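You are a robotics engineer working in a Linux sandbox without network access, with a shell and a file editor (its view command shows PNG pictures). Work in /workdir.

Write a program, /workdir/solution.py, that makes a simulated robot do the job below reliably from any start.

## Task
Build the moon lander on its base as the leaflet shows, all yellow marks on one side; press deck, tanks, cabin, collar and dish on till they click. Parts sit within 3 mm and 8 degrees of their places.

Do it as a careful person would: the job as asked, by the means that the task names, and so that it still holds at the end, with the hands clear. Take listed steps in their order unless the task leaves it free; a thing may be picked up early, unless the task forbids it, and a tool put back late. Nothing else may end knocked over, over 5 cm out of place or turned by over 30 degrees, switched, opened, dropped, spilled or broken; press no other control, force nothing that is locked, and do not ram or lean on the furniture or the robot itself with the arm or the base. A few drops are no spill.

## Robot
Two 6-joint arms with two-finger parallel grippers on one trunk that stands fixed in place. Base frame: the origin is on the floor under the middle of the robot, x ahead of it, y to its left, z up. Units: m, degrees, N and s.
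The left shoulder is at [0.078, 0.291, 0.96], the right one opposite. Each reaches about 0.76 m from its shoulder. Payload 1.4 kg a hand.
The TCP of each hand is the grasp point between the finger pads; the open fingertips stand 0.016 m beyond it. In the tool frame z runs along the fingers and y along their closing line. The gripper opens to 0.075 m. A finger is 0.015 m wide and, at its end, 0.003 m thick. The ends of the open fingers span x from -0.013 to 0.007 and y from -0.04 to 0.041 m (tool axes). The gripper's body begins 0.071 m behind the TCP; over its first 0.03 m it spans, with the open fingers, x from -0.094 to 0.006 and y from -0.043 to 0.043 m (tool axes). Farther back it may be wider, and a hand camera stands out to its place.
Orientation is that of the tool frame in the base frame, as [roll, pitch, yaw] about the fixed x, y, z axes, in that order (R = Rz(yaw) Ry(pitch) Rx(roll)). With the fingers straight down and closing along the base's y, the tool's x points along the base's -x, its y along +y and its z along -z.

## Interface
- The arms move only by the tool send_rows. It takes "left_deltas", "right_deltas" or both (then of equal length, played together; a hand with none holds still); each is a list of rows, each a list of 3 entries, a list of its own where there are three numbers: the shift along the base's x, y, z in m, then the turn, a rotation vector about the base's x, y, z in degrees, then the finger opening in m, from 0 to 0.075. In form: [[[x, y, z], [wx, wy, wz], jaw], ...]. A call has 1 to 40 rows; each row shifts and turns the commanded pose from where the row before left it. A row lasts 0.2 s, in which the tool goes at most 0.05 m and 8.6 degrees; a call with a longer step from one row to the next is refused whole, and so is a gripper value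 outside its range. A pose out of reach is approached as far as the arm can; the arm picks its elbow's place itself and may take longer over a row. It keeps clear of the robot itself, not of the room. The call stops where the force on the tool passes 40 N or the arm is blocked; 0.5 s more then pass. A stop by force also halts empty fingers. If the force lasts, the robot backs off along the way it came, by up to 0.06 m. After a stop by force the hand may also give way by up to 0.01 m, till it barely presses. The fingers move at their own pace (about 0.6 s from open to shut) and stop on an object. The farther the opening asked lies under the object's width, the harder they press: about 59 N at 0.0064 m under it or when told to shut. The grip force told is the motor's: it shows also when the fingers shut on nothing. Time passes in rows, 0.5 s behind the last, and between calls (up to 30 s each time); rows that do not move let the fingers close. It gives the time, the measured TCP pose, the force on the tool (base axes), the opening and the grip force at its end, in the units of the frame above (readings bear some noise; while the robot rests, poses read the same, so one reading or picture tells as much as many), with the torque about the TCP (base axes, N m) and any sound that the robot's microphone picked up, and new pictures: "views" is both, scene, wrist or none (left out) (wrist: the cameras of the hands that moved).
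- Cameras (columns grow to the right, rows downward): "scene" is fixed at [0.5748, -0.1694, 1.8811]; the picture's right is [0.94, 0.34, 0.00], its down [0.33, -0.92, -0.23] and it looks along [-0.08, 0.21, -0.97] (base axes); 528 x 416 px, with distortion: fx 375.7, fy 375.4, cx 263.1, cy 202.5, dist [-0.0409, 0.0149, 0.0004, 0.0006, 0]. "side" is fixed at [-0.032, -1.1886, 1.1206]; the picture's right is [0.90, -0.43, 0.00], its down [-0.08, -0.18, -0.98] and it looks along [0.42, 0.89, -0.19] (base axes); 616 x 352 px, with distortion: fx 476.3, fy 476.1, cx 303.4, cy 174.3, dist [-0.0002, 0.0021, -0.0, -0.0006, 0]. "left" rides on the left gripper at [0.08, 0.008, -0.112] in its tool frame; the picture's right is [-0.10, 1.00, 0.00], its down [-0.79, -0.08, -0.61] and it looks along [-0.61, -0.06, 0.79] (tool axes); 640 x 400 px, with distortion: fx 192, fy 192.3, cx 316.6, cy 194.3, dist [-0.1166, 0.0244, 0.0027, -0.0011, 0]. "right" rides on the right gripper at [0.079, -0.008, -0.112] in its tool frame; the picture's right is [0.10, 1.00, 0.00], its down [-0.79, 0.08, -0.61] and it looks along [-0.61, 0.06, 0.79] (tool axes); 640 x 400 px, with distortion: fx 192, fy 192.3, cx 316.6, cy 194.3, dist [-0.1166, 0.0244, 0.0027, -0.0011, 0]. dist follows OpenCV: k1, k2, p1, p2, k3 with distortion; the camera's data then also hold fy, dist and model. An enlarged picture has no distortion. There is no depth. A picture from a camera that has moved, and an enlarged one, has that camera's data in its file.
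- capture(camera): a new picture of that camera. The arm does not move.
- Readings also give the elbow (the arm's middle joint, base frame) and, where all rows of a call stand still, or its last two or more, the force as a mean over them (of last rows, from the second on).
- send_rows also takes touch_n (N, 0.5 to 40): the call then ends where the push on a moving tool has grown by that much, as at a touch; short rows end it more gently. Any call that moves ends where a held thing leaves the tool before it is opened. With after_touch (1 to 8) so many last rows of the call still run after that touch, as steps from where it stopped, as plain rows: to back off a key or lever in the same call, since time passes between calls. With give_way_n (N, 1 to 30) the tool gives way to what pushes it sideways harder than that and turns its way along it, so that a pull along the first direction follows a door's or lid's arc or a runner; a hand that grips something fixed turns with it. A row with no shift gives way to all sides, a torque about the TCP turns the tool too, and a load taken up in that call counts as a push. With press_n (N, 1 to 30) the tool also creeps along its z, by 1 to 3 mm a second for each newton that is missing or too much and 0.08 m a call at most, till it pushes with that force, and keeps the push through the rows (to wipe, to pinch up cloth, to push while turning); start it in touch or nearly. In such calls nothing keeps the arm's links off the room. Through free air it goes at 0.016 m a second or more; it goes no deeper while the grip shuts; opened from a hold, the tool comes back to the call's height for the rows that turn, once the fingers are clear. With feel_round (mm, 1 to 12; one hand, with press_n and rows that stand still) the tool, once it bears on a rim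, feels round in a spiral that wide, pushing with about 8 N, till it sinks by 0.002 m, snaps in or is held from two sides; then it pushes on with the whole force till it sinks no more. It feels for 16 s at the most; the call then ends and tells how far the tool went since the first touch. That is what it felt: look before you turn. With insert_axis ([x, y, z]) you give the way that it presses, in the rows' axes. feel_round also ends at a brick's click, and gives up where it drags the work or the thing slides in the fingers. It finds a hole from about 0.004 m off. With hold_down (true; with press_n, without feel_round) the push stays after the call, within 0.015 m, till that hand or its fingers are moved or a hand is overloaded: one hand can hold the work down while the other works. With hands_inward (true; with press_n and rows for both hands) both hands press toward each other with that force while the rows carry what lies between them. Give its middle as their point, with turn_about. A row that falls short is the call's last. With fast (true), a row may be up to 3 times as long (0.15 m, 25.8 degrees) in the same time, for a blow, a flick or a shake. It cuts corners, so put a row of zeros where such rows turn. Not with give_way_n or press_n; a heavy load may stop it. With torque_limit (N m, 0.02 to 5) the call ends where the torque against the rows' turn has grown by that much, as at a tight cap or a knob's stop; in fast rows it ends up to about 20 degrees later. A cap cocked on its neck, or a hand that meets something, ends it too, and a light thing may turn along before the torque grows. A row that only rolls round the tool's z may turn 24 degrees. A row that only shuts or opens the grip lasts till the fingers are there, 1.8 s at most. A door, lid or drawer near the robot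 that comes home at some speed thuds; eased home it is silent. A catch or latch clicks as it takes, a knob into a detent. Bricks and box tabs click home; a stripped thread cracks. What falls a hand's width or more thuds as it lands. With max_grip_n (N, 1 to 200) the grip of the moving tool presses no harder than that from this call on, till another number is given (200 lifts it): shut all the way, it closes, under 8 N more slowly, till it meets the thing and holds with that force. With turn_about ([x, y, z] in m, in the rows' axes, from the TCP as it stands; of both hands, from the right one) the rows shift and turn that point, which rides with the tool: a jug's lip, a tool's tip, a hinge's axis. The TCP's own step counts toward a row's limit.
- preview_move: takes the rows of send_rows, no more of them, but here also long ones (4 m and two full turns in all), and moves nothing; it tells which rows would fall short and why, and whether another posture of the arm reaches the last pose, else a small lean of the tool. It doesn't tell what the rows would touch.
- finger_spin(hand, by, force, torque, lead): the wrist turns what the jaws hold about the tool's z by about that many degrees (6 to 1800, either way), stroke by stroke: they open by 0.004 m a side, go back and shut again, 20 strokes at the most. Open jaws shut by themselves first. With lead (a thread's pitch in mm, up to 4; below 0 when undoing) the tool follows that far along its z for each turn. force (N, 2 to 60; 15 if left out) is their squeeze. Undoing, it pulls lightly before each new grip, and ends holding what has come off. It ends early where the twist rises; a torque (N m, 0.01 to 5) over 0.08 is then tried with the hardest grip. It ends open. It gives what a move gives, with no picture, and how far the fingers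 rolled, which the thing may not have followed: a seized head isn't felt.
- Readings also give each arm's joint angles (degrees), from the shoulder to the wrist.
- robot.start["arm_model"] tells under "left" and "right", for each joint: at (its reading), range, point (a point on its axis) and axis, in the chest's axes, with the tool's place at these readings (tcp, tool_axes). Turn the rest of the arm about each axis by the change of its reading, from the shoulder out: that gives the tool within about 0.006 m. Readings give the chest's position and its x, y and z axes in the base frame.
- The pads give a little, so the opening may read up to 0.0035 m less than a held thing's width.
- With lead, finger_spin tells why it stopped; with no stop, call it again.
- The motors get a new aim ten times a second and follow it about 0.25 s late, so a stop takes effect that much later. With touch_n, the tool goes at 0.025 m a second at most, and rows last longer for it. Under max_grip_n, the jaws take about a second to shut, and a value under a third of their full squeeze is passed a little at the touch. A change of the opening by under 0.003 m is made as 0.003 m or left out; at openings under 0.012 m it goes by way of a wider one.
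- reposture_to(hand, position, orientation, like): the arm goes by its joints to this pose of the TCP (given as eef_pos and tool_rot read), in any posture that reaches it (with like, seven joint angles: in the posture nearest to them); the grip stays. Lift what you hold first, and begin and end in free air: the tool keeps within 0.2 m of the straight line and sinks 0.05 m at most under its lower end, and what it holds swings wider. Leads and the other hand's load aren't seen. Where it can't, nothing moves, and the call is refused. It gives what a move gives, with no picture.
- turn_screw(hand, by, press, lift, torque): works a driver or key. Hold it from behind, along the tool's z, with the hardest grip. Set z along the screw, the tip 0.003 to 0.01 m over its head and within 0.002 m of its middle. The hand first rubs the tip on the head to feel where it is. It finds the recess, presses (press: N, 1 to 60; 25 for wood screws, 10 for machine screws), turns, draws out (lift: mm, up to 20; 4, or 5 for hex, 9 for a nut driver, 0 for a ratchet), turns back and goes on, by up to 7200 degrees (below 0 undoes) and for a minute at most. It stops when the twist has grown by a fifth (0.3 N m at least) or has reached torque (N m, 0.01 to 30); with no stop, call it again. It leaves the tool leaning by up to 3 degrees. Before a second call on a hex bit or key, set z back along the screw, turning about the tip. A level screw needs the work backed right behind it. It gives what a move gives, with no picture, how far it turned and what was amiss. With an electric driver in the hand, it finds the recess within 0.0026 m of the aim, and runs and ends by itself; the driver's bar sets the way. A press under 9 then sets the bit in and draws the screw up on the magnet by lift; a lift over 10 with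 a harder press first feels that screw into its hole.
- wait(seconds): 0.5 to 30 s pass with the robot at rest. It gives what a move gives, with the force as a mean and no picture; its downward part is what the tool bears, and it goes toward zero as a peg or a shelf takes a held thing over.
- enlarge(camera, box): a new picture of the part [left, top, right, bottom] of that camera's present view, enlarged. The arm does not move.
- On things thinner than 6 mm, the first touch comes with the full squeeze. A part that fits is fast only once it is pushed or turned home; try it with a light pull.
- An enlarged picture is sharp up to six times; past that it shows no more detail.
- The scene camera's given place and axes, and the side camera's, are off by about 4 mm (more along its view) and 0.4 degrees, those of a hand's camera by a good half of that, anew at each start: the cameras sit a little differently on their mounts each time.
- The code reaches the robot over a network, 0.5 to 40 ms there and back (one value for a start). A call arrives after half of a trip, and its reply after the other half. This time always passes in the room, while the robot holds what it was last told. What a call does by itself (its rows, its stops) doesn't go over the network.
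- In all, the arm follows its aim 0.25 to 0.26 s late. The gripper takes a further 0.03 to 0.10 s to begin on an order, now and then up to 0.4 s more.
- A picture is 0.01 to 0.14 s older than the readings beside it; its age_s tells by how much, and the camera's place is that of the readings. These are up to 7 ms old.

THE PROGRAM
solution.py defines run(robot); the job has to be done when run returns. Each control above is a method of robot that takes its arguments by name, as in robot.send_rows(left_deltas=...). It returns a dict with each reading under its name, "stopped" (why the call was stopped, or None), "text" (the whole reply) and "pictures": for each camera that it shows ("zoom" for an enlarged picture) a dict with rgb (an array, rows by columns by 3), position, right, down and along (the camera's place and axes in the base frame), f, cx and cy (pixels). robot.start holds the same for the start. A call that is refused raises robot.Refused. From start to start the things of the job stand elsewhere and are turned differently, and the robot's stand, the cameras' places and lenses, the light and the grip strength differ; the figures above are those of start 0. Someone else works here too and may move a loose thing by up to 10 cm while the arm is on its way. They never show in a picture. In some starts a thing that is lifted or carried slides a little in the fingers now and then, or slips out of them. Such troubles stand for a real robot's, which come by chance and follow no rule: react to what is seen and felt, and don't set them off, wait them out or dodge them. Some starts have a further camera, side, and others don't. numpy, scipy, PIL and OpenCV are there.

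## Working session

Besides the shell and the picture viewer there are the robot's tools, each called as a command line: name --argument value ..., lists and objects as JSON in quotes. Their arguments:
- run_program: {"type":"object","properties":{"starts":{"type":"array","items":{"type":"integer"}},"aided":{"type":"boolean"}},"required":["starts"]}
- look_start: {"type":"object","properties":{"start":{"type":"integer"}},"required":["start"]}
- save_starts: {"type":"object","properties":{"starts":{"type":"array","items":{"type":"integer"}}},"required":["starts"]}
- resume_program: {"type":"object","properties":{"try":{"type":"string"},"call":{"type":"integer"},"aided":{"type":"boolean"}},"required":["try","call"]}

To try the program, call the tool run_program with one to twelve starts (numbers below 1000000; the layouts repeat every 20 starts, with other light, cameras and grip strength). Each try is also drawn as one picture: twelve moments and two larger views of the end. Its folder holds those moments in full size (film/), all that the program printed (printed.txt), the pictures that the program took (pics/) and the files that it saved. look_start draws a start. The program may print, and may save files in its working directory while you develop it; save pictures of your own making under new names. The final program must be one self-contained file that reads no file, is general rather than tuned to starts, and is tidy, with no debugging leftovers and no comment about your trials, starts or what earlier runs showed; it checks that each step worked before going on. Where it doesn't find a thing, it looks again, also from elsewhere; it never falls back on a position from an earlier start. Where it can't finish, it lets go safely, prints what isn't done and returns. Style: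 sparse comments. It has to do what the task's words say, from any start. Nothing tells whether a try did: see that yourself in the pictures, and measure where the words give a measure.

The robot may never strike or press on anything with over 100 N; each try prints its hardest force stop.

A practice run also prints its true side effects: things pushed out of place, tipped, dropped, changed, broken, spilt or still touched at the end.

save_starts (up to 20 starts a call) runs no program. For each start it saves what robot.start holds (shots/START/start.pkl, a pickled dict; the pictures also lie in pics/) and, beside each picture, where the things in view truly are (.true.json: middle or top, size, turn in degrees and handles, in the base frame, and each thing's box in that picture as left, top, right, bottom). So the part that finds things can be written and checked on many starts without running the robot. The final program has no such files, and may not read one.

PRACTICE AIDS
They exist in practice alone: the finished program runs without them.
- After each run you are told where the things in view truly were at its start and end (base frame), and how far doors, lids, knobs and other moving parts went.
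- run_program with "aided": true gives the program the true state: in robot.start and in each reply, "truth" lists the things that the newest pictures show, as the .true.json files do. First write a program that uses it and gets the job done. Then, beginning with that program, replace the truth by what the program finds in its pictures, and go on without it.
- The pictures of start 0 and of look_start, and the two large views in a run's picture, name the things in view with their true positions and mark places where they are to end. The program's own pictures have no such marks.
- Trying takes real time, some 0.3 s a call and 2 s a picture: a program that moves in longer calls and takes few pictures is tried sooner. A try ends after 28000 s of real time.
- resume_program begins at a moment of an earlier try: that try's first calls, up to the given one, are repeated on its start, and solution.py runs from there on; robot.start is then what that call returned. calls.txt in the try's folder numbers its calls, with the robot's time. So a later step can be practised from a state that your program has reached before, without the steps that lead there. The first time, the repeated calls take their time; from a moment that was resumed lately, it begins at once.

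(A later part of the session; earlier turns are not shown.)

```bash
cd /workdir && sed -n 420,445p src/i_work.py; cat src/j_job.py; cat src/e_arm.py
```

```text
                return
            shift, turned, twist = self.misfit(part, self.watch(arm, part, move.T))
            if twist < TWIST and shift < 0.002 or twist > 15 or shift > 0.006 or not tries_left:
                break
            log("NOTE straighten", round(twist, 1))  #DEV
            self.straighten(arm, part, pose, grip)
        if not in_place(shift, turned):
            self.world.unseat(part)
            raise Hitch(f"the {part.kind.name} did not stay on its seat")

    def fit(self, part, move):
        arm, kind, seat, clicks = move.arm, part.kind, move.T, self.robot.clicks
        self.travel(arm, raised(seat, kind.peg + 0.025) @ arm.grip.T)
        self.orient(arm)
        self.post_watcher(arm, seat)
        try:
            self.drive_home(arm, seat)
        except Hitch:
            if not (kind.clicks and self.robot.clicks > clicks):
                raise
        self.release(part, move)
        self.park(self.other(arm))


# ---------------------------------------------------------------- the job

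SEARCH_ORDER = ("deck", "cabin", "wing", "bell", "dish", "orange tank", "white tank", "rover", "collar", "leg")
LOOKOUTS = ((0.33, 0.16, 1.04, 0), (0.34, 0.42, 1.04, 15))


class Job(Steps):
    """Works through the leaflet, and gets over what goes wrong."""

    def __init__(self, robot):
        super().__init__(robot)
        self.plan, self.failed, self.stuck, self.amiss = None, [], [], []
        self.moves, self.upset = 0, False

    @property
    def holder(self):
        return next((arm for arm in self.arms if arm.part), None)

    def search(self, camera, wide, doubted=()):
        """Adds to the world what a camera shows of the things still missing; gives the room taken by the leaflet."""
        world, whole = self.world, overview(self.robot, camera, wide, self.world.mat.T)
        if world.base:
            world.follow_base(whole)
        for kind in FIXTURES:
            for thing in [] if getattr(world, kind.name) else Scan(whole, world, [world.mat]).find(kind, 1):
                setattr(world, kind.name, Thing(thing.shape, thing.T))
        scan = Scan(whole, world, world.fixtures + world.fitted(), doubted)
        for part in world.loose():
            scan.claim(part)
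        for name in SEARCH_ORDER:
            world.parts += scan.find(KINDS[name], world.missing([name]))
        world.settle_found()
        log_survey(whole, world)  #DEV
        return scan.leaflet

    def survey(self):
        """Finds the loose parts anew from above."""
        wide = take_picture(self.robot, "scene", None)
        world = self.world = self.world or World(Thing(MAT, find_mat(wide)))
        world.parts, self.plan = world.fitted() + [arm.part for arm in self.arms if arm.part], None
        world.clutter = self.search("scene", wide, world.doubted)

    def look_again(self, names):
        """Looks with the hands' cameras, from place after place, while something is missing."""
        for (x, y, z, yaw), arm in itertools.product(LOOKOUTS, self.arms):
            if self.world.missing(names) or not (self.world.base and self.world.rack):
                self.travel(arm, frame(leaning(turn(EZ, yaw * arm.side) @ EY, -EZ, 28), (x, -y * arm.side, z)))
                self.orient(arm)
                self.search(arm.name, arm.picture())

    def begin(self):
        for arm in self.arms:
            arm.aim_at(arm.q)
            arm.follow([PARK], 0.05, hold=0)
        self.survey()
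        self.look_again(KINDS)
        if not (self.world.base and self.world.rack):
            raise Hitch("the base and the rack are not both in view")
        for arm in self.arms:
            above = apply(self.world.mat.T, np.array([-0.03, -0.16 * arm.side, 0.13]))
            self.travel(arm, frame(leaning(turn(EZ, 15 * arm.side) @ EY, -EZ, 20), above), 0.05)
            self.calibrate(arm)

    def first_move(self, parts, names):
        """A move for the uppermost of the parts that can be got at. Those of other steps are only put aside."""
        for part in sorted(parts, key=lambda part: -part.centre[2]):
            self.plan = Plan(self.world, self.arms, part, self.failed, names)
            move = self.plan.next_move(self.holder)
            if move:
                return move
            self.stuck.append(self.plan)

    def next_move(self, names):
        holder, plan, self.stuck = self.holder, self.plan, []
        if plan and (plan.part is holder.part if holder else plan.part in self.world.loose(names)):
            move = plan.next_move(holder)
            if move:
                return move
        if not holder and not self.world.loose(names):
            self.look_again(names)
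        move = self.first_move([holder.part] if holder else self.world.loose(names), names)
        for plan in [] if holder else itertools.islice(self.stuck, 6):
            move = move or self.first_move(plan.blockers(), names)
        if not move:
            name = holder.part.kind.name if holder else " or ".join(names)
            if holder:
                self.lay_down(holder)
            raise Hitch(f"there is no way on with the {name}")
        return move

    def blame(self, arm, T):
        self.failed.append((arm, T))
        self.plan = None

    def advance(self, names):
        """Makes the next move. Later plans shun a move that fails, and a grip that keeps leading to detours."""
        checkpoint(self)  #DEV
        holder, move = self.holder, self.next_move(names)
        part, self.moves = self.plan.part, self.moves + 1
        log("==", part.kind.name, move.verb, move.arm.name, round(move.cost, 1), "q", np.round(move.arm.joints_for(move.T @ move.grip.T)), "grip", np.round(move.grip.T[:3, 3] / MM), np.round(move.grip.T[:3, 2], 1), np.round(move.grip.T[:3, 1], 1), "call", self.robot.calls)  #DEV
        if holder and move.verb != "fit" and self.moves > 5:
            self.blame(holder, holder.grip.T)
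        try:
            getattr(self, move.verb.replace(" ", "_"))(part, move)
        except (Hitch, ValueError):
            self.blame(move.arm, move.T @ move.grip.T)
            raise

    def recover(self):
        """Gets the hands clear, and finds out what they hold and where everything lies."""
        if self.watcher:
            self.park(self.watcher)
        for arm in sorted(self.arms, key=lambda arm: bool(arm.part)):
            if arm.part and arm.width < arm.grip.least:
                arm.part = arm.grip = None
            if not arm.part and arm.jaw < arm.width + 0.002:
                arm.set_jaw(arm.width + 0.008)
            if abs(arm.q - PARK).max() > 5:
                with contextlib.suppress(Hitch):
                    (self.lift if arm.part else self.withdraw)(arm)
        if self.holder:
            with contextlib.suppress(Hitch):
                return self.measure_load(self.holder)
            self.lay_down(self.holder)
        self.clear_off()
        self.survey()

    def clear_off(self):
        for arm in self.arms:
            self.park(arm)

    def persist(self, step, done=lambda: True, patience=12):
        """Takes a step again and again till it is done, recovering from each hitch."""
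        for _ in range(3 * patience):
            try:
                if self.upset and self.world:
                    self.recover()
                self.upset = False
                step()
            except (Hitch, ValueError) as hitch:
                log_hitch(self)  #DEV
                self.upset, patience = True, patience - 1
                if not patience:
                    raise Hitch(hitch) from None
                print("Trying again:", hitch)
            else:
                if done():
                    return
        raise Hitch("the moves lead nowhere")

    def add_part(self, names):
        count, self.failed, self.moves = len(self.world.fitted(names)), [], 0
        self.persist(lambda: len(self.world.fitted(names)) > count or self.advance(names),
                     lambda: len(self.world.fitted(names)) > count)

    def review(self):
        """Looks the lander over from both sides, and notes the parts that are not in their places."""
        sights = {part: [] for part in self.world.fitted()}
        for arm in self.arms:
            beside = self.world.base.T[:3, 3] + [-0.15, -0.2 * arm.side, 0.22]
            self.travel(arm, frame(leaning(turn(EZ, 50 * arm.side) @ EY, -EZ, 40), beside))
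            self.orient(arm)
            view = arm.picture(np.vstack([part.corners for part in sights]))
            self.locate(arm, [(view, [self.world.base, *sights])])
            for part in sights:
                sights[part].append(Sight(view, part.shape, self.blockers(arm, part)))
        self.amiss = [part for part in sights if not in_place(*self.misfit(part, sights[part])[:2])]

    def build(self):
        for names in STEPS:
            while len(self.world.fitted(names)) < sum(len(KINDS[name].seats) for name in names):
                self.add_part(names)
        self.persist(self.review, patience=3)

    def mend(self):
        """Fits those parts anew that were found amiss and can still be taken off."""
        parts = [part for part in self.amiss if part.kind.name in ("rover", "leg", "wing")]
        if parts:
            for part in parts:
                self.world.unseat(part)
            self.upset = True
            self.build()

    def lay_down(self, arm):
        """Lowers whatever the hand holds to a free spot of the mat, and lets go of it."""
        for point in self.world.clearings(arm.part):
            T = frame(leaning(EY, -EZ, 20))
            low = np.vstack([hand_at(T, arm.width), apply(T @ inv(arm.grip.T), arm.part.shape.corners)])[:, 2].min()
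            with contextlib.suppress(Hitch):
                self.travel(arm, shifted(T, point + (HOVER - low) * EZ))
                self.lift(arm, 0.003 - HOVER)
                self.let_go(arm, arm.width + 0.012)
                return self.lift(arm)

    def put_away(self):
        """Sets down what a hand still holds."""
        with contextlib.suppress(Hitch):
            self.plan = None
            self.persist(lambda: self.holder and self.advance(()), lambda: not self.holder, 2)
        if self.holder:
            self.lay_down(self.holder)

    def left_to_do(self):
        done = [part.kind.name for part in self.world.fitted() if part not in self.amiss] if self.world else []
        return [name for name, kind in KINDS.items() for _ in kind.seats[done.count(name):]]


def run(robot):
    job = Job(robot)
    try:
        job.persist(job.begin, patience=3)
        job.build()
        job.mend()
    except Hitch as hitch:
        print("Giving up:", hitch)
    if job.world:
        job.put_away()
        with contextlib.suppress(Hitch):
            job.persist(job.clear_off, patience=3)
    left = job.left_to_do()
    print("Not fitted: " + ", ".join(left) if left else "The lander is built.")


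# ---------------------------------------------------------------- arms; joint angles in degrees

LOW, HIGH = np.array([-148, -88, 20, -88, 2, -118.0]), np.array([173, 118, 175, 88, 178, 118.0])
STIFFNESS = np.radians([80, 80, 80, 10, 10, 10])
WRIST, FLANGE = np.array([0.044, 0, 0.1662]), turn(EY, 90)
PARK = np.array([-55, -25, 115, 75, 90, 0.0])
PACE = np.array([4.5, 2.8, 4, 7, 7, 8])
SLOP = spread(1.0, 0.25)


class Hitch(Exception):
    """A step did not go as planned."""


class Stop(Hitch):
    """An arm did not get to the end of its rows."""


class Controls:
    """Calls the robot's controls and counts the clicks that it hears."""

    def __init__(self, robot):
        self.robot, self.start, self.clicks = robot, robot.start, 0
        self.calls = 0  #DEV

    def __call__(self, control, **arguments):
        self.calls += 1  #DEV
        try:
            reply = getattr(self.robot, control)(**arguments)
        except self.robot.Refused as refusal:
            log("NOTE refused", control, refusal)  #DEV
            raise Hitch(f"{control} was refused: {refusal}") from None
        self.clicks += bool(re.search(r"heard:.*(snap|click)", reply["text"]))
        log_reply(control, reply)  #DEV
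        return reply


def shoulder(side):
    return np.array([0.06, -0.3 * side, 0.9601])


def chain(side, q):
    """The tool's pose, and each joint's axis with a point on it."""
    yaw, upper = turn(EZ, side * q[..., 0]), q[..., 1]
    fore = upper + q[..., 2] - 90
    links = [yaw] + [yaw @ turn(EY, a) for a in (upper, fore, fore + q[..., 3])]
    points = [np.broadcast_to(shoulder(side), yaw.shape[:-1])]
    for R, link in zip(links, ((0.02, 0, 0), (0, 0, 0.264), (0.245, 0, 0.06), (0.074, 0, 0))):
        points.append(points[-1] + R @ link)
    wrist = links[3] @ turn(EZ, -side * (q[..., 4] - 90))
    R = wrist @ turn(EX, side * q[..., 5]) @ FLANGE
    axes = [side * yaw @ EZ] + [yaw @ EY] * 3 + [-side * links[3] @ EZ, side * wrist @ EX]
    return frame(R, points[-1] + R @ WRIST), np.stack(axes, -2), np.stack(points + points[-1:], -2)


def forearm(side, q):
    points = chain(side, q)[2]
    return np.linspace(points[..., 2, :], points[..., 3, :], 5, axis=-2)


def posture(side, T):
    """Joint angles for tool poses; not a number where they are out of reach."""
    R = T[..., :3, :3]
    wrist = T[..., :3, 3] - R @ WRIST - shoulder(side)
    yaw = np.degrees(np.arctan2(wrist[..., 1], wrist[..., 0]))
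    M = turn(EZ, -yaw) @ R @ FLANGE.T
    pitch = np.arctan2(-M[..., 2, 0], M[..., 0, 0])
    x, z = norm(wrist[..., :2]) - 0.02 - 0.074 * np.cos(pitch), wrist[..., 2] + 0.074 * np.sin(pitch)
    cosine = (x * x + z * z + 0.264 ** 2 - 0.245 ** 2 - 0.06 ** 2) / (2 * np.hypot(x, z) * 0.264)
    upper = np.pi / 2 - np.arctan2(z, x) - np.arccos(np.where(abs(cosine) < 1, cosine, np.nan))
    fore = np.arctan2(0.06, 0.245) - np.arctan2(z - 0.264 * np.cos(upper), x - 0.264 * np.sin(upper))
    bend, roll = np.arcsin(M[..., 1, 0].clip(-1, 1)), np.arctan2(-M[..., 1, 2], M[..., 1, 1])
    q = np.degrees([upper, fore - upper + np.pi / 2, pitch - fore, np.pi / 2 - side * bend, side * roll])
    return np.moveaxis(np.concatenate([[side * yaw], q]), 0, -1)


def leverage(side, q, point):
    """How a point on the tool shifts, and how the tool turns, with one degree of each joint."""
    _, axes, points = chain(side, q)
    return np.radians(np.swapaxes(np.concatenate([np.cross(axes, point[..., None, :] - points), axes], -1), -1, -2))


def windup(side, q, point, force):
    """How far the joints must be aimed past q for the tool to push with a force at a point."""
    return force @ np.degrees(leverage(side, q, point)[..., :3, :]) / STIFFNESS


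def sliding(side, q, point):
    """Which way, and how readily, a point on the tool slides when it is lowered onto something: the wrist gives."""
    J = leverage(side, q, point)[:3, 3:]
    give = unit(J @ J[2])
    return give * give[2] * [1, 1, 0]


def weights(q):
    """The measure in which the arm's own weight bends each joint."""
    upper, fore, hand = np.radians([q[..., 1], q[..., 1] + q[..., 2] - 90, q[..., 1:4].sum(-1) - 90])
    wrist = np.sin(hand) * np.cos(np.radians(q[..., 4]))
    return np.stack([0 * upper, np.sin(upper) - 0.6, np.cos(fore) - 0.9, np.cos(hand), wrist, 0 * upper], -1)


class Arm:
    """One arm with its camera. It learns from pictures how its true pose differs from its readings."""

    def __init__(self, robot, name):
        self.robot, self.name, self.side = robot, name, 1 if name == "right" else -1
        self.q, self.play, self.slack = None, np.zeros(6), np.array([0.08, 0, 0, 0, 0.03, 0])
        self.way = self.way_seen = np.zeros(6)
        self.read(robot.start)
        self.aim, self.jaw = self.q, WIDEST
        self.lens = View(robot.start["pictures"][name])
        self.mount = self.given_mount = inv(chain(self.side, self.q)[0]) @ self.lens.given
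        # Joint zeros, sag, shift of the shoulder and turn of the tool.
        self.errors, self.trim = np.zeros(18), np.eye(4)
        self.doubt = np.diag(np.r_[[1, 1.5, 1.5, 2.5, 2, 2], [0, 1, 1, 1, 0.7, 0], [0.01] * 3, [0.005] * 3] ** 2)
        self.seen_at, self.moved = self.q, 1
        self.drag = np.outer([-1, 1], [0.42, 1.4, 1.0, 0.9, 0.6, 0.5])
        self.part = self.grip = None

    def read(self, reply):
        R = Rotation.from_euler("xyz", reply[self.name + "_tool_rot"], degrees=True).as_matrix()
        self.note(posture(self.side, frame(R, reply[self.name + "_eef_pos"])))
        self.width = reply[self.name + "_grip_width"]
        self.force = np.array(reply[self.name + "_contact_force"])  #DEV
        self.readings = [float(value) for value in reply[self.name + "_joint angles"]]

    def note(self, q):
        """Takes in new joint angles; a link trails its motor by the play of the gear."""
        if np.isfinite(q).all():
            if self.q is not None:
                self.play = (self.play + q - self.q).clip(-self.slack, self.slack)
            self.q = q

    def bent(self, q):
        return self.errors[:6] + self.errors[6:12] * weights(q)

    def pose_at(self, q):
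        T = chain(self.side, q + self.bent(q))[0]
        return self.trim @ shifted(T, self.errors[12:15]) @ frame(rot(self.errors[15:]))

    def joints_for(self, T):
        q = posture(self.side, shifted(inv(self.trim) @ T @ frame(rot(-self.errors[15:])), -self.errors[12:15]))
        return q - self.bent(q - self.errors[:6])

    def nearest(self, T):
        """The posture for a pose; at the end of its reach the tool leans a little to get there."""
        q, low, high = self.joints_for(T), LOW + [2, 2, 6, 2, 2, 2], HIGH - 2
        if ((low < q) & (q < high)).all():
            return q
        found = least_squares(lambda q: between(self.pose_at(q), T) / np.diag(spread(1, 1.5)),
                              np.where(np.isfinite(q), q, self.q).clip(low, high), bounds=(low, high))
        if norm(found.fun) > 8:
            raise Hitch(f"the {self.name} arm cannot reach")
        return found.x

    @property
    def links(self):
        return self.q - self.play

    @property
    def pose(self):
        return self.pose_at(self.links)

    @property
    def load(self):
        """The pose of the part in the hand."""
        return self.pose @ inv(self.grip.T)

    def shapes(self):
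        return hand_shapes(self.pose, self.width)

    def camera_change(self):
        """How the camera's pose changes with the errors."""
        T = self.pose
        camera = apply(T, self.mount[:3, 3])
        J = leverage(self.side, self.links + self.bent(self.q), camera - self.errors[12:15])
        tool = np.c_[np.cross(T[:3, :3].T, camera - T[:3, 3]), T[:3, :3].T].T
        return np.c_[J, J * weights(self.q), np.eye(6, 3), tool]

    def camera_spread(self):
        """How far off the camera may be; the errors drift as the posture changes."""
        self.moved, self.seen_at = min(abs(self.q - self.seen_at).max() / 30, 1), self.q
        self.doubt = self.doubt + self.moved * np.diag(np.r_[[0.2] * 6, [0] * 6, [0.0006] * 3, [0.001] * 3] ** 2)
        change = self.camera_change()
        return np.linalg.cholesky(change @ self.doubt @ change.T + SLOP ** 2)

    def learn_play(self, camera):
        """The play of the first joint shows in a small move back."""
        if self.way[0] * self.way_seen[0] < 0 and self.moved < 0.12:
            sway = self.camera_change()[:3, 0]
            excess = self.way[0] * between(self.pose @ self.mount, camera)[:3] @ sway / (sway @ sway)
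            self.slack[0] = np.clip(self.slack[0] - 0.35 * excess, 0, 0.3)
            self.play[0] = self.way[0] * self.slack[0]
            log("  play", round(excess, 2), round(self.slack[0], 2))  #DEV
        self.way_seen = self.way

    def learn(self, camera, cov):
        """Takes in where the camera truly is. What the errors do not explain is kept as a trim."""
        self.learn_play(camera)
        self.trim, start, change = np.eye(4), self.errors, self.camera_change()
        gain = self.doubt @ change.T @ np.linalg.inv(change @ self.doubt @ change.T + cov + SLOP ** 2)
        for _ in range(2):
            self.errors = start + gain @ (between(self.pose @ self.mount, camera) + change @ (self.errors - start))
        self.doubt = self.doubt - gain @ change @ self.doubt
        self.trim = camera @ inv(self.pose @ self.mount)

    def picture(self, points=None, margin=0.01):
        """The whole view of the hand's camera, or a close view of some points."""
        self.lens.T = self.pose @ self.mount
        view = take_picture(self.robot, self.name, self.lens, points, margin)
        self.note(posture(self.side, view.given @ inv(self.given_mount)))
        view.T = self.pose @ self.mount
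        view.riders = [(shape, inv(view.T) @ T, grow * MM) for (shape, T), grow in zip(self.shapes(), (0.8, 0.8, 4))]
        return view

    def aim_at(self, aim):
        """Sets the arm's aim outright: the sum of many rows drifts, and a stop loses it."""
        T, self.aim = chain(self.side, aim)[0], aim
        angles = Rotation.from_matrix(T[:3, :3]).as_euler("xyz", degrees=True)
        with contextlib.suppress(Hitch):
            self.read(self.robot("reposture_to", hand=self.name, position=T[:3, 3].tolist(),
                                 orientation=angles.tolist(), like=self.readings))

    def send(self, aims, jaw=None):
        """Plays one row for each aim, or more where a step is too long."""
        self.jaw = self.jaw if jaw is None else float(np.clip(jaw, 0, WIDEST))
        path = [self.aim]
        for aim in np.clip(aims, LOW - [0, 0, 4, 0, 0, 0] + 0.5, HIGH - 0.5):
            for count in itertools.count(1):
                part = np.linspace(path[-1], aim, count + 1)
                T = chain(self.side, part)[0]
                step = between(T[:-1], T[1:])
                if norm(step[:, :3]).max() < 0.042 and np.degrees(norm(step[:, 3:]).max()) < 8.2:
                    path += list(part[1:])
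                    break
        T = chain(self.side, np.array(path))[0]
        rows = [[step[:3].tolist(), np.degrees(step[3:]).tolist(), self.jaw] for step in between(T[:-1], T[1:])]
        for first in range(0, len(rows), 40):
            reply = self.robot("send_rows", **{self.name + "_deltas": rows[first:first + 40]})
            self.aim = path[min(first + 40, len(rows))]
            self.read(reply)
            if reply["stopped"] or "out of reach" in reply["text"]:
                self.aim_at(self.q)
                raise Stop(f"the {self.name} arm was stopped")

    def rest(self):
        """The aim at which no joint is drawn either way."""
        return self.q + self.drag.mean(0)

    def follow(self, path, jaw=None, hold=3):
        """Moves the links through postures, leading each motor by its friction and play, and lets up at the end."""
        path = np.vstack([self.links, path])
        steps, way, ways = np.diff(path, axis=0), np.zeros(6), []
        for step in steps:
            way = np.where(abs(step) > 0.03, np.sign(step), way)
            ways.append(way)
        ways = np.array(ways)
        motors = path[1:] + np.where(ways, ways * self.slack, self.play)
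        aims = motors + self.drag.mean(0) + ways * np.ptp(self.drag, axis=0) / 2
        before = self.q
        self.send([*aims, *[aims[-1]] * hold, motors[-1] + self.drag.mean(0)], jaw)
        if abs(self.q - motors[-1]).max() > 12:
            self.aim_at(self.q)
            raise Stop(f"the {self.name} arm was held back")
        travel = np.where(abs(steps).sum(0) > 1.5, 1, (self.q - before) * way)
        self.play = np.where(travel > 2 * self.slack, way * self.slack, self.play)
        self.way = np.where(travel > 0.15, way, np.where(travel > 0.04, self.way * (way == self.way), self.way))
        for j in np.flatnonzero(way * hold):
            lag, k = aims[-1, j] - self.q[j], int(way[j] > 0)
            if travel[j] < 0.08:
                self.drag[k, j] += way[j] * (0.08 if j == 0 else 0.2)
            elif abs(lag - self.drag[k, j]) < 1.5 and (j < 3 or travel[j] == 1):
                self.drag[k, j] += (0.6 if j == 0 else 0.35) * (lag - self.drag[k, j])
        log_follow(self, before, way, aims[-1], motors[-1], len(aims), hold)  #DEV

    def straight(self, goal, step=0.01):
        """Postures along a straight line from the tool's pose to a goal."""
        T = self.pose
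        twist = between(T, goal)
        count = int(max(norm(twist[:3]) / step, np.degrees(norm(twist[3:])) / 5)) + 1
        return np.array([self.nearest(nudged(T, twist * share)) for share in np.linspace(0, 1, count + 1)[1:]])

    def trimmed(self, goal, point, slack=0.9):
        """A posture that takes a point of the tool to where it lies at the goal. The wrist sticks and slips,
        so where it is nearly right it stays, and the big joints make up for it."""
        q = self.nearest(goal)
        q[3:] = np.where(abs(q - self.links) < slack, self.links, q)[3:]
        for _ in range(2):
            at = apply(self.pose_at(q), point)
            q[:3] += np.linalg.solve(leverage(self.side, q, at)[:3, :3], apply(goal, point) - at)
        return q

    def settle(self, goal, within, tries=6):
        """Corrects the hand till its pads are near their goal, less strictly each time; gives the miss that is left."""
        for attempt in range(tries + 1):
            miss = between(self.pose @ frame(p=PAD), goal @ frame(p=PAD))
            log("  settle", np.round(miss[:3] / MM, 1), np.round(np.degrees(miss[3:]), 1))  #DEV
            near = norm(miss[:3]) < within + 0.0003 * attempt and np.degrees(norm(miss[3:])) < 2 + 0.2 * attempt
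            if near or attempt == tries:
                return norm(miss[:3])
            q = self.trimmed(goal, PAD)
            self.follow([np.where(abs(q - self.links) < 0.07, self.links, q)])

    def set_jaw(self, opening):
        self.send([self.aim] * 2, opening)
```

```bash
cd /workdir && sed -n 335,362p runs/045_start143/calls.txt | cut -c1-260; cat dev.py | head -120; cat stub.py; cat bp.py
```

```text
335 468.8 s reposture_to
336 468.8 s enlarge
337 474.4 s send_rows
338 475.2 s reposture_to
339 475.2 s enlarge
340 477.4 s send_rows
341 479.0 s send_rows
342 480.5 s send_rows
343 480.6 s enlarge
344 482.6 s send_rows
345 484.1 s send_rows
346 485.7 s send_rows
347 485.7 s enlarge
348 487.3 s send_rows
349 488.9 s send_rows
350 490.4 s send_rows
351 496.2 s send_rows
352 498.1 s send_rows
353 499.2 s send_rows
354 500.8 s send_rows
355 502.6 s send_rows
356 503.3 s reposture_to
357 504.4 s send_rows
358 506.2 s send_rows
359 507.9 s send_rows
360 508.7 s reposture_to
361 508.7 s enlarge
362 508.9 s enlarge
import glob,pickle,sys,time,os,json
for _k in('OMP_NUM_THREADS','OPENBLAS_NUM_THREADS'): os.environ[_k]='1'
from PIL import Image
for _f in sorted(glob.glob('/workdir/'+os.environ.get('SRC','src')+'/*.py')): exec(compile(open(_f).read(),_f,'exec'))
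np.set_printoptions(precision=4,suppress=True,linewidth=200)
def load(name):
    d=pickle.load(open(name+'.pkl','rb'));d['rgb']=np.array(Image.open(name+'.png').convert('RGB'));return d
def overlay(view,items,others=(),scale=1,gain=1.4,col=(255,0,255),spacing=3):
    im=cv2.resize(np.clip(view.rgb*float(gain),0,255).astype(np.uint8),None,fx=scale,fy=scale,interpolation=cv2.INTER_CUBIC)
    for it in items:
        sh,T=it[:2]
        k,uv,n=visible_edges(view,sh,T,[o for o in others if o[1] is not T],spacing/scale)
        for u in np.round((uv+.5)*scale-.5).astype(int): im[u[1],u[0]]=it[2] if len(it)>2 else col
    return im
def montage(ims,out,cols=2):
    h=max(i.shape[0] for i in ims);w=max(i.shape[1] for i in ims);rows=-(-len(ims)//cols)
    M=np.zeros((h*rows,w*cols,3),np.uint8)
    for j,im in enumerate(ims): M[j//cols*h:j//cols*h+im.shape[0],j%cols*w:j%cols*w+im.shape[1]]=im
    Image.fromarray(M).save(out)

TRUE={'engine bell':'bell','landing leg':'leg','solar wing':'wing','moon rover':'rover','descent deck':'deck','orange lander tank':'orange tank','white lander tank':'white tank','crew cabin':'cabin','docking collar':'collar','dish antenna':'dish'}
def true_part(t):
    k=KINDS[TRUE[t['name']]]
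    R=turn(EZ,t['yaw']+(90 if k.name in('deck','cabin') else 0))@turn(EX,t['tilt'])
    return Thing(k.shape,frame(R,np.array(t['centre'])-R@k.shape.centre),k)
def mat_at(s):
    c={12:(.466,-.10),14:(.465,.08),17:(.413,-.03)}.get(s%20) or pickle.load(open('/workdir/mats.pkl','rb'))[s%20][:2,3]
    return frame(p=[*c,.749])
def true_world(s):
    from tr import truth
    M=mat_at(s);w=World(Thing(MAT,M),Thing(BASE,M@frame(p=[.03,0,0])),Thing(RACK,M@frame(p=[.115,-.27,0])))
    w.parts=[true_part(t) for t in truth(s%20)]
    w.clutter=[box_thing((0,-.3,0),(.01,.25,.25),M@frame(turn(EY,35),[.19,0,-.009]))]
    return w

cv2.setNumThreads(1)
class LOG: f=None;t=0;n=0;t0=time.time()
def log(*a):
    if LOG.f: print(f'{LOG.t:6.1f}',*a,file=LOG.f,flush=True)
def start_log(): LOG.f=open('out.txt','w');os.makedirs('dbg',exist_ok=True)
def log_reply(arm,r):
    LOG.t=r.get('time_s',LOG.t);ex=[l for l in r['text'].split('\n') if not l.startswith(("stops so far",'left_','right_','chest','time_s','left joints allow','right joints allow','truth'))]
    if arm in('capture','enlarge'): ex=[l for l in ex if 'heard' in l]
    if ex or r.get('stopped'): log('  REPLY',arm,r.get('stopped'),ex)
def keep(obj,name):
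    for v in (obj if isinstance(obj,(list,tuple)) else obj.values() if isinstance(obj,dict) else [obj]):
        if isinstance(v,View): v.blurs={}
    pickle.dump(obj,open(name,'wb'))

NAMES={MAT:'mat',BASE:'base',RACK:'rack',PALM:'palm',CAMERA:'camera',FINGERS[1]:'f1',FINGERS[-1]:'f-1',**{k.shape:n for n,k in KINDS.items()}}
SHAPES={n:s for s,n in NAMES.items()}
def log_fit(sights,prior,root,best):
    if not LOG.f or 'judged' in (sys._getframe(2).f_code.co_name,): return
    LOG.n+=1;d=between(prior,best.T);nm=lambda L:[(NAMES[s],T,g) for s,T,g in L if s in NAMES]
    log(f'  fit#{LOG.n}','+'.join(NAMES[s.shape] for s in sights),'cam' if sights[0].T is not None else 'obj',f'score {best.score:.2f} n {best.count} strain {best.strain:.1f}',np.round(d[:3]/MM,1),np.round(np.degrees(d[3:]),1))
    views=list({id(s.view):s.view for s in sights}.values())
    if views[0].size[0]>700: return
    S=[(views.index(s.view),NAMES[s.shape],nm(s.others),s.T,s.spacing) for s in sights]
    V=[dict(png=cv2.imencode('.webp',v.rgb,[cv2.IMWRITE_WEBP_QUALITY,97])[1],f=v.f,c=v.c,dist=v.dist,T=v.T,size=v.size,given=v.given,riders=nm(v.riders)) for v in views]
    pickle.dump((V,S,prior,root,best.T),open(f'dbg/{LOG.n}.pkl','wb'))
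def load_fit(run,n):
    V,S,prior,root,X=pickle.load(open(glob.glob(f'/workdir/runs/{run}*/dbg/{n}.pkl')[0],'rb'));views=[];un=lambda L:[(SHAPES[s],T,g) for s,T,g in L]
    for d in V:
        v=View.__new__(View);v.__dict__.update(d);v.rgb=cv2.imdecode(d['png'],1);v.blurs={};v.riders=un(d['riders']);views.append(v)
    return [Sight(views[i],SHAPES[n],un(o),T,sp) for i,n,o,T,sp in S],prior,root,X
def draw_fit(sights,X,gain=1.5,im=None,col=(255,0,255),which=0):
    v=sights[which].view
    if im is None: im=np.clip(v.rgb*float(gain),0,255).astype(np.uint8)
    for s in sights:
        if s.view is v:
            for u in np.round(s.edges(X)[1]).astype(int): im[u[1]:u[1]+2,u[0]:u[0]+2]=col
    return im

def log_follow(arm,before,way,aim,motor,n,hold):
    if LOG.f:
        with open('moves.txt','a') as f: print(LOG.t,arm.side,n,hold,*np.r_[before,way,aim,motor,arm.q].round(3),file=f)
        log('  follow',arm.name,'step',np.round(motor-before,2),'miss',np.round(arm.q-motor,2))

import traceback
class _P(pickle.Pickler):
    def persistent_id(s,o):
        if isinstance(o,Shape) and o in NAMES: return ('s',NAMES[o])
        if isinstance(o,Kind): return ('k',o.name)
        if isinstance(o,Controls): return ('c','')
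        if isinstance(o,Plan): return ('n','')
def checkpoint(job):
    if LOG.f:
        for a in job.arms: a.lens.rgb=None;a.lens.blurs={}
        _P(open(f'dbg/state{job.robot.calls}.pkl','wb')).dump(job)
def restore(robot,path):
    C=Controls(robot) if robot else None
    class U(pickle.Unpickler):
        def persistent_load(s,i): return SHAPES[i[1]] if i[0]=='s' else {**KINDS,**{k.name:k for k in FIXTURES}}[i[1]] if i[0]=='k' else C if i[0]=='c' else None
    job=U(open(glob.glob(path)[0],'rb')).load()
    if isinstance(job,Job):
        job.__dict__={**dict(moves=0,stuck=[],amiss=[],upset=False),**job.__dict__,'stuck':[]};job.failed=[f[-2:] for f in job.failed];job.world.room=World(job.world.mat).room;job.world.table=job.world.room[0];job.world.__dict__.setdefault('doubted',[]);job.world.__dict__.setdefault('askew',[])
        for a in job.arms*bool(robot): a.readings=robot.start.get(a.name+'_joint angles')
    if C: C.calls=int(path.split('state')[-1][:-4])
    return job
class Abort(Exception): pass
def log_hitch(job):
    log('HITCH',' < '.join(f'{f.name}' for f in traceback.extract_tb(sys.exc_info()[2])[::-1]),sys.exc_info()[1]);LOG.h=getattr(LOG,'h',0)+1
    if LOG.h>=getattr(LOG,'maxh',6): raise Abort()
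def log_survey(whole,w):
    if LOG.f:
        log('NOTE survey',len(w.loose()),'loose',[(p.kind.name,round(float(p.score),2)) for p in w.loose() if getattr(p,'score',9)<1.15]);whole.blurs={}
        cv2.imwrite(f'dbg/survey{int(LOG.t)}.jpg',overlay(whole,[(p.shape,p.T) for p in w.parts],[(t.shape,t.T,0) for t in (w.rack,w.base)],gain=1.1)[...,::-1]);whole.blurs={}
        _P(open(f'dbg/survey{int(LOG.t)}.pkl','wb')).dump(whole)
def finish(job): job.put_away();job.clear_off();print(job.left_to_do())
def dev_run(robot,state=None,maxh=6,then=None):
    import resource
    start_log();LOG.maxh=maxh
    try:
        if state: 
            job=restore(robot,f'/workdir/runs/{state[0]}*/dbg/state{state[1]}.pkl')
            if then: then(job)
            else: job.build()
            finish(job)
        else: run(robot)
    except Abort: log("NOTE aborted")
import sys;sys.path.insert(0,'/workdir')
import dev
def run(robot): dev.dev_run(robot,maxh=9)
# bp.py RUN t0 t1 [cols scale every] : lists calls of a built run with picture numbers; montage of pictures
import sys,glob,json,cv2,numpy as np
run,t0,t1=sys.argv[1],float(sys.argv[2]),float(sys.argv[3])
n=0;rows=[];F=sorted([f for f in glob.glob(f'runs/{run}/pics/*.png') if '/000_' not in f],key=lambda f:int(f.split('/')[-1].split('_')[0]))
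for l in open(f'runs/{run}/calls.txt'):
    p=l.split();c,t,name=int(p[0]),float(p[1]),p[3]
    pic=None
    if name in('capture','enlarge'): n+=1;pic=n
    rows.append((c,t,name,pic,' '.join(p[4:])))
sel=[r for r in rows if t0<=r[1]<=t1]
if len(sys.argv)==4:
    out=[]
    for c,t,name,pic,rest in sel:
        out.append(f'p{pic}' if pic else f'\n{c} {t} {name} {rest}')
    print(' '.join(out))
else:
    cols,scale=int(sys.argv[4]),float(sys.argv[5]);want=[int(a) for a in sys.argv[6:]]
    ims=[]
    for c,t,name,pic,rest in sel:
        if pic and (not want or pic in want):
            f=F[pic-1];im=cv2.resize(cv2.imread(f),(int(640*scale),int(400*scale)),interpolation=cv2.INTER_AREA)
            im=np.clip(im*1.3,0,255).astype(np.uint8)
            cv2.putText(im,f'p{pic} c{c} {t}',(3,14),0,.45,(0,255,255),1);ims.append(im)
    ims+=[0*ims[0]]*(-len(ims)%cols)
    cv2.imwrite('v/a.png',np.vstack([np.hstack(ims[i:i+cols]) for i in range(0,len(ims),cols)]))
```

```bash
cd /workdir && cat > solution.py <<'E'
def run(robot):
    print(robot.start["text"])
    for c in ("left","right","scene"):
        robot.capture(camera=c)
    try: robot.capture(camera="side")
    except robot.Refused: pass
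    import sys;sys.path.insert(0,'/workdir');import ed
E
```

```text
(no output)
```

resume_program --try "045_start143" --call 350

```text
start 143: the program ran to its end; ended at 491 s after 4 calls; force stops 0; side effects: lander leg0 is still touched; picture: runs/046_start143/film.png
truly, at the start (base frame, m): engine bell middle [0.426, 0.064, 0.766], turned -177.0 degrees; landing leg middle [0.457, -0.243, 0.758], turned 101.0 degrees; landing leg middle [0.642, -0.258, 0.758], turned 177.0 degrees; landing leg middle [0.573, -0.39, 0.754], turned -173.0 degrees; landing leg middle [0.609, -0.346, 0.758], turned 87.0 degrees; solar wing middle [0.531, -0.174, 0.756], turned -99.0 degrees; solar wing middle [0.435, -0.113, 0.756], turned 179.0 degrees; moon rover middle [0.637, -0.311, 0.758], turned -12.0 degrees; descent deck middle [0.65, 0.184, 0.774], turned -2.0 degrees; orange lander tank middle [0.559, 0.293, 0.763], turned 29.0 degrees; orange lander tank middle [0.519, 0.193, 0.763], turned -178.0 degrees; white lander tank middle [0.525, 0.343, 0.763], turned 32.0 degrees; white lander tank middle [0.427, 0.207, 0.763], turned -179.0 degrees; crew cabin middle [0.621, 0.422, 0.768], turned -162.0 degrees; docking collar middle [0.514, -0.3, 0.759], turned -1.0 degrees; dish antenna middle [0.458, -0.374, 0.761], turned 14.0 degrees
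truly, at the end (base frame, m): engine bell middle [0.6, 0.0, 0.79], turned 161.0 degrees; landing leg middle [0.348, -0.029, 0.959], turned -163.0 degrees; landing leg middle [0.549, 0.05, 0.799], turned 138.0 degrees; landing leg middle [0.573, -0.39, 0.754], turned -173.0 degrees; landing leg middle [0.609, -0.346, 0.758], turned 87.0 degrees; solar wing middle [0.532, -0.174, 0.756], turned -99.0 degrees; solar wing middle [0.435, -0.113, 0.756], turned 179.0 degrees; moon rover middle [0.523, 0.0, 0.774], turned 91.0 degrees; descent deck middle [0.6, 0.0, 0.833], turned -90.0 degrees; orange lander tank middle [0.559, 0.293, 0.763], turned 29.0 degrees; orange lander tank middle [0.519, 0.193, 0.763], turned -178.0 degrees; white lander tank middle [0.525, 0.343, 0.763], turned 32.0 degrees; white lander tank middle [0.427, 0.207, 0.763], turned -179.0 degrees; crew cabin middle [0.621, 0.423, 0.768], turned -162.0 degrees; docking collar middle [0.514, -0.3, 0.759], turned -1.0 degrees; dish antenna middle [0.458, -0.374, 0.761], turned 14.0 degrees
time_s: 490.4
left_eef_pos: [0.3449, 0.0017, 1.0121]
left_tool_rot: [146.1, 67.9, 75.7]
left_contact_force: [1.4, 0.0, -0.3]
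left_torque: [-0.02, -0.01, 0.02]
left_grip_width: 0.0273
left_finger_force: 0.1
left_joint angles: [37.0, -10.2, 0.0, 134.5, -13.2, 60.4, -23.5]
left_elbow: [0.038, 0.316, 1.2201]
right_eef_pos: [0.3511, -0.0141, 0.9995]
right_tool_rot: [113.5, 25.9, 167.8]
right_contact_force: [-1.5, -1.3, 0.1]
right_torque: [0.0, -0.01, -0.04]
right_grip_width: 0.0133
right_finger_force: 55.3
right_joint angles: [26.6, -2.4, 0.0, 132.5, -13.3, 52.7, 45.1]
right_elbow: [0.0679, -0.2961, 1.2239]
left joints allow a turn about the tool's z of: [90.0, -140.0]
chest position: [-0.0001, -0.0, 0.9599]
chest axes: [[1.0, 0.0, 0.0], [0.0, 1.0, 0.0], [0.0, 0.0, 1.0]]
```

resume_program --try "045_start143" --call 351

```text
start 143: the program ran to its end; ended at 496 s after 4 calls; force stops 0; side effects: lander leg0 is still touched; picture: runs/047_start143/film.png
truly, at the start (base frame, m): engine bell middle [0.426, 0.064, 0.766], turned -177.0 degrees; landing leg middle [0.457, -0.243, 0.758], turned 101.0 degrees; landing leg middle [0.642, -0.258, 0.758], turned 177.0 degrees; landing leg middle [0.573, -0.39, 0.754], turned -173.0 degrees; landing leg middle [0.609, -0.346, 0.758], turned 87.0 degrees; solar wing middle [0.531, -0.174, 0.756], turned -99.0 degrees; solar wing middle [0.435, -0.113, 0.756], turned 179.0 degrees; moon rover middle [0.637, -0.311, 0.758], turned -12.0 degrees; descent deck middle [0.65, 0.184, 0.774], turned -2.0 degrees; orange lander tank middle [0.559, 0.293, 0.763], turned 29.0 degrees; orange lander tank middle [0.519, 0.193, 0.763], turned -178.0 degrees; white lander tank middle [0.525, 0.343, 0.763], turned 32.0 degrees; white lander tank middle [0.427, 0.207, 0.763], turned -179.0 degrees; crew cabin middle [0.621,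 0.422, 0.768], turned -162.0 degrees; docking collar middle [0.514, -0.3, 0.759], turned -1.0 degrees; dish antenna middle [0.458, -0.374, 0.761], turned 14.0 degrees
truly, at the end (base frame, m): engine bell middle [0.6, 0.0, 0.79], turned 161.0 degrees; landing leg middle [0.349, -0.029, 0.96], turned -162.0 degrees; landing leg middle [0.549, 0.05, 0.799], turned 138.0 degrees; landing leg middle [0.573, -0.39, 0.754], turned -173.0 degrees; landing leg middle [0.609, -0.346, 0.758], turned 87.0 degrees; solar wing middle [0.532, -0.174, 0.756], turned -99.0 degrees; solar wing middle [0.435, -0.113, 0.756], turned 179.0 degrees; moon rover middle [0.523, 0.0, 0.774], turned 91.0 degrees; descent deck middle [0.6, 0.0, 0.833], turned -90.0 degrees; orange lander tank middle [0.559, 0.293, 0.763], turned 29.0 degrees; orange lander tank middle [0.519, 0.193, 0.763], turned -178.0 degrees; white lander tank middle [0.525, 0.343, 0.763], turned 32.0 degrees; white lander tank middle [0.427, 0.207, 0.763], turned -179.0 degrees; crew cabin middle [0.621, 0.423, 0.768], turned -162.0 degrees; docking collar middle [0.514, -0.3, 0.759], turned -1.0 degrees; dish antenna middle [0.458, -0.374, 0.761], turned 14.0 degrees
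time_s: 496.2
left_eef_pos: [0.3445, 0.0018, 1.0118]
left_tool_rot: [145.9, 67.8, 75.1]
left_contact_force: [-0.5, 1.0, -0.9]
left_mean force: [-1.39, 0.59, -0.45]
left_torque: [0.13, -0.21, -0.12]
left_grip_width: 0.0183
left_finger_force: 55.4
left_joint angles: [36.9, -10.2, 0.0, 134.5, -13.1, 60.0, -23.9]
left_elbow: [0.039, 0.3161, 1.22]
right_eef_pos: [0.352, -0.0141, 0.9997]
right_tool_rot: [113.5, 26.1, 167.6]
right_contact_force: [-0.6, -1.5, -0.4]
right_mean force: [-0.42, -1.03, 0.12]
right_torque: [-0.13, 0.18, 0.12]
right_grip_width: 0.0133
right_finger_force: 54.5
right_joint angles: [26.5, -2.4, 0.0, 132.5, -13.5, 52.9, 45.1]
right_elbow: [0.0681, -0.2958, 1.224]
left joints allow a turn about the tool's z of: [90.0, -140.0]
chest position: [-0.0001, -0.0, 0.9599]
chest axes: [[1.0, 0.0, 0.0], [0.0, 1.0, 0.0], [0.0, 0.0, 1.0]]
```

resume_program --try "045_start143" --call 352

```text
start 143: the program ran to its end; ended at 498 s after 4 calls; force stops 0; side effects: lander leg0 is still touched; picture: runs/048_start143/film.png
truly, at the start (base frame, m): engine bell middle [0.426, 0.064, 0.766], turned -177.0 degrees; landing leg middle [0.457, -0.243, 0.758], turned 101.0 degrees; landing leg middle [0.642, -0.258, 0.758], turned 177.0 degrees; landing leg middle [0.573, -0.39, 0.754], turned -173.0 degrees; landing leg middle [0.609, -0.346, 0.758], turned 87.0 degrees; solar wing middle [0.531, -0.174, 0.756], turned -99.0 degrees; solar wing middle [0.435, -0.113, 0.756], turned 179.0 degrees; moon rover middle [0.637, -0.311, 0.758], turned -12.0 degrees; descent deck middle [0.65, 0.184, 0.774], turned -2.0 degrees; orange lander tank middle [0.559, 0.293, 0.763], turned 29.0 degrees; orange lander tank middle [0.519, 0.193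, 0.763], turned -178.0 degrees; white lander tank middle [0.525, 0.343, 0.763], turned 32.0 degrees; white lander tank middle [0.427, 0.207, 0.763], turned -179.0 degrees; crew cabin middle [0.621, 0.422, 0.768], turned -162.0 degrees; docking collar middle [0.514, -0.3, 0.759], turned -1.0 degrees; dish antenna middle [0.458, -0.374, 0.761], turned 14.0 degrees
truly, at the end (base frame, m): engine bell middle [0.6, 0.0, 0.79], turned 161.0 degrees; landing leg middle [0.349, -0.029, 0.96], turned -162.0 degrees; landing leg middle [0.549, 0.05, 0.799], turned 138.0 degrees; landing leg middle [0.573, -0.39, 0.754], turned -173.0 degrees; landing leg middle [0.609, -0.346, 0.758], turned 87.0 degrees; solar wing middle [0.532, -0.174, 0.756], turned -99.0 degrees; solar wing middle [0.435, -0.113, 0.756], turned 179.0 degrees; moon rover middle [0.523, 0.0, 0.774], turned 91.0 degrees; descent deck middle [0.6, 0.0, 0.833], turned -90.0 degrees; orange lander tank middle [0.559, 0.293, 0.763], turned 29.0 degrees; orange lander tank middle [0.519, 0.193, 0.763], turned -178.0 degrees; white lander tank middle [0.525, 0.343, 0.763], turned 32.0 degrees; white lander tank middle [0.427, 0.207, 0.763], turned -179.0 degrees; crew cabin middle [0.621, 0.423, 0.768], turned -162.0 degrees; docking collar middle [0.514, -0.3, 0.759], turned -1.0 degrees; dish antenna middle [0.458, -0.374, 0.761], turned 14.0 degrees
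time_s: 498.1
left_eef_pos: [0.3445, 0.0018, 1.0118]
left_tool_rot: [145.9, 67.8, 75.1]
left_contact_force: [-0.4, 1.0, -0.9]
left_torque: [0.07, -0.24, -0.09]
left_grip_width: 0.0183
left_finger_force: 55.2
left_joint angles: [36.9, -10.2, 0.0, 134.5, -13.1, 60.0, -23.9]
left_elbow: [0.039, 0.316, 1.2201]
right_eef_pos: [0.3519, -0.0144, 1.0]
right_tool_rot: [113.4, 26.1, 167.6]
right_contact_force: [-0.2, -1.6, 0.1]
right_torque: [-0.08, 0.13, 0.12]
right_grip_width: 0.0133
right_finger_force: 55.3
right_joint angles: [26.5, -2.5, 0.0, 132.5, -13.4, 52.8, 45.1]
right_elbow: [0.0679, -0.2961, 1.2239]
right joints allow a turn about the tool's z of: [70.0, -170.0]
chest position: [-0.0001, -0.0, 0.9599]
chest axes: [[1.0, 0.0, 0.0], [0.0, 1.0, 0.0], [0.0, 0.0, 1.0]]
```

resume_program --try "045_start143" --call 355

```text
start 143: the program ran to its end; ended at 503 s after 4 calls; force stops 1, the hardest at 48 N; side effects: lander leg0 is still touched; picture: runs/049_start143/film.png
truly, at the start (base frame, m): engine bell middle [0.426, 0.064, 0.766], turned -177.0 degrees; landing leg middle [0.457, -0.243, 0.758], turned 101.0 degrees; landing leg middle [0.642, -0.258, 0.758], turned 177.0 degrees; landing leg middle [0.573, -0.39, 0.754], turned -173.0 degrees; landing leg middle [0.609, -0.346, 0.758], turned 87.0 degrees; solar wing middle [0.531, -0.174, 0.756], turned -99.0 degrees; solar wing middle [0.435, -0.113, 0.756], turned 179.0 degrees; moon rover middle [0.637, -0.311, 0.758], turned -12.0 degrees; descent deck middle [0.65, 0.184, 0.774], turned -2.0 degrees; orange lander tank middle [0.559, 0.293, 0.763], turned 29.0 degrees; orange lander tank middle [0.519, 0.193, 0.763], turned -178.0 degrees; white lander tank middle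 [0.525, 0.343, 0.763], turned 32.0 degrees; white lander tank middle [0.427, 0.207, 0.763], turned -179.0 degrees; crew cabin middle [0.621, 0.422, 0.768], turned -162.0 degrees; docking collar middle [0.514, -0.3, 0.759], turned -1.0 degrees; dish antenna middle [0.458, -0.374, 0.761], turned 14.0 degrees
truly, at the end (base frame, m): engine bell middle [0.6, 0.0, 0.79], turned 161.0 degrees; landing leg middle [0.549, 0.05, 0.799], turned 138.0 degrees; landing leg middle [0.573, -0.39, 0.754], turned -173.0 degrees; landing leg middle [0.609, -0.346, 0.758], turned 87.0 degrees; solar wing middle [0.532, -0.174, 0.756], turned -99.0 degrees; solar wing middle [0.435, -0.113, 0.756], turned 179.0 degrees; moon rover middle [0.523, 0.0, 0.774], turned 91.0 degrees; descent deck middle [0.6, 0.0, 0.833], turned -90.0 degrees; orange lander tank middle [0.559, 0.293, 0.763], turned 29.0 degrees; orange lander tank middle [0.519, 0.193, 0.763], turned -178.0 degrees; white lander tank middle [0.525, 0.343, 0.763], turned 32.0 degrees; white lander tank middle [0.427, 0.207, 0.763], turned -179.0 degrees; crew cabin middle [0.621, 0.423, 0.768], turned -162.0 degrees; docking collar middle [0.514, -0.3, 0.759], turned -1.0 degrees; dish antenna middle [0.458, -0.374, 0.761], turned 14.0 degrees; teal project board middle [0.57, 0.0, 0.775], turned -90.0 degrees
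time_s: 502.6
left_eef_pos: [0.326, -0.0571, 1.0703]
left_tool_rot: [106.7, 69.2, 28.0]
left_contact_force: [1.2, -4.1, -0.6]
left_torque: [-0.15, -0.28, -0.09]
left_grip_width: 0.0152
left_finger_force: 55.1
left_joint angles: [43.1, -7.5, 0.0, 130.7, -26.1, 55.6, -24.0]
left_elbow: [0.049, 0.31, 1.2221]
right_eef_pos: [0.3354, -0.0859, 1.051]
right_tool_rot: [114.2, 23.7, 168.0]
right_contact_force: [-0.2, 0.3, 2.0]
right_torque: [0.07, 0.22, 0.14]
right_grip_width: 0.0214
right_finger_force: 1.0
right_joint angles: [13.8, -14.3, 0.0, 127.8, 11.1, 41.4, 37.0]
right_elbow: [0.0159, -0.3111, 1.2159]
right joints allow a turn about the tool's z of: [80.0, -160.0]
chest position: [-0.0001, -0.0001, 0.9599]
chest axes: [[1.0, -0.0002, 0.0001], [0.0002, 1.0, 0.0001], [-0.0001, -0.0001, 1.0]]
stops so far: 1, the hardest at 48 N
stopped in row 7 (right hand): the force on the tool passed its limit at 48 N (the readings are from after the stop) (hand on the other arm); the commanded pose is now the measured one
```

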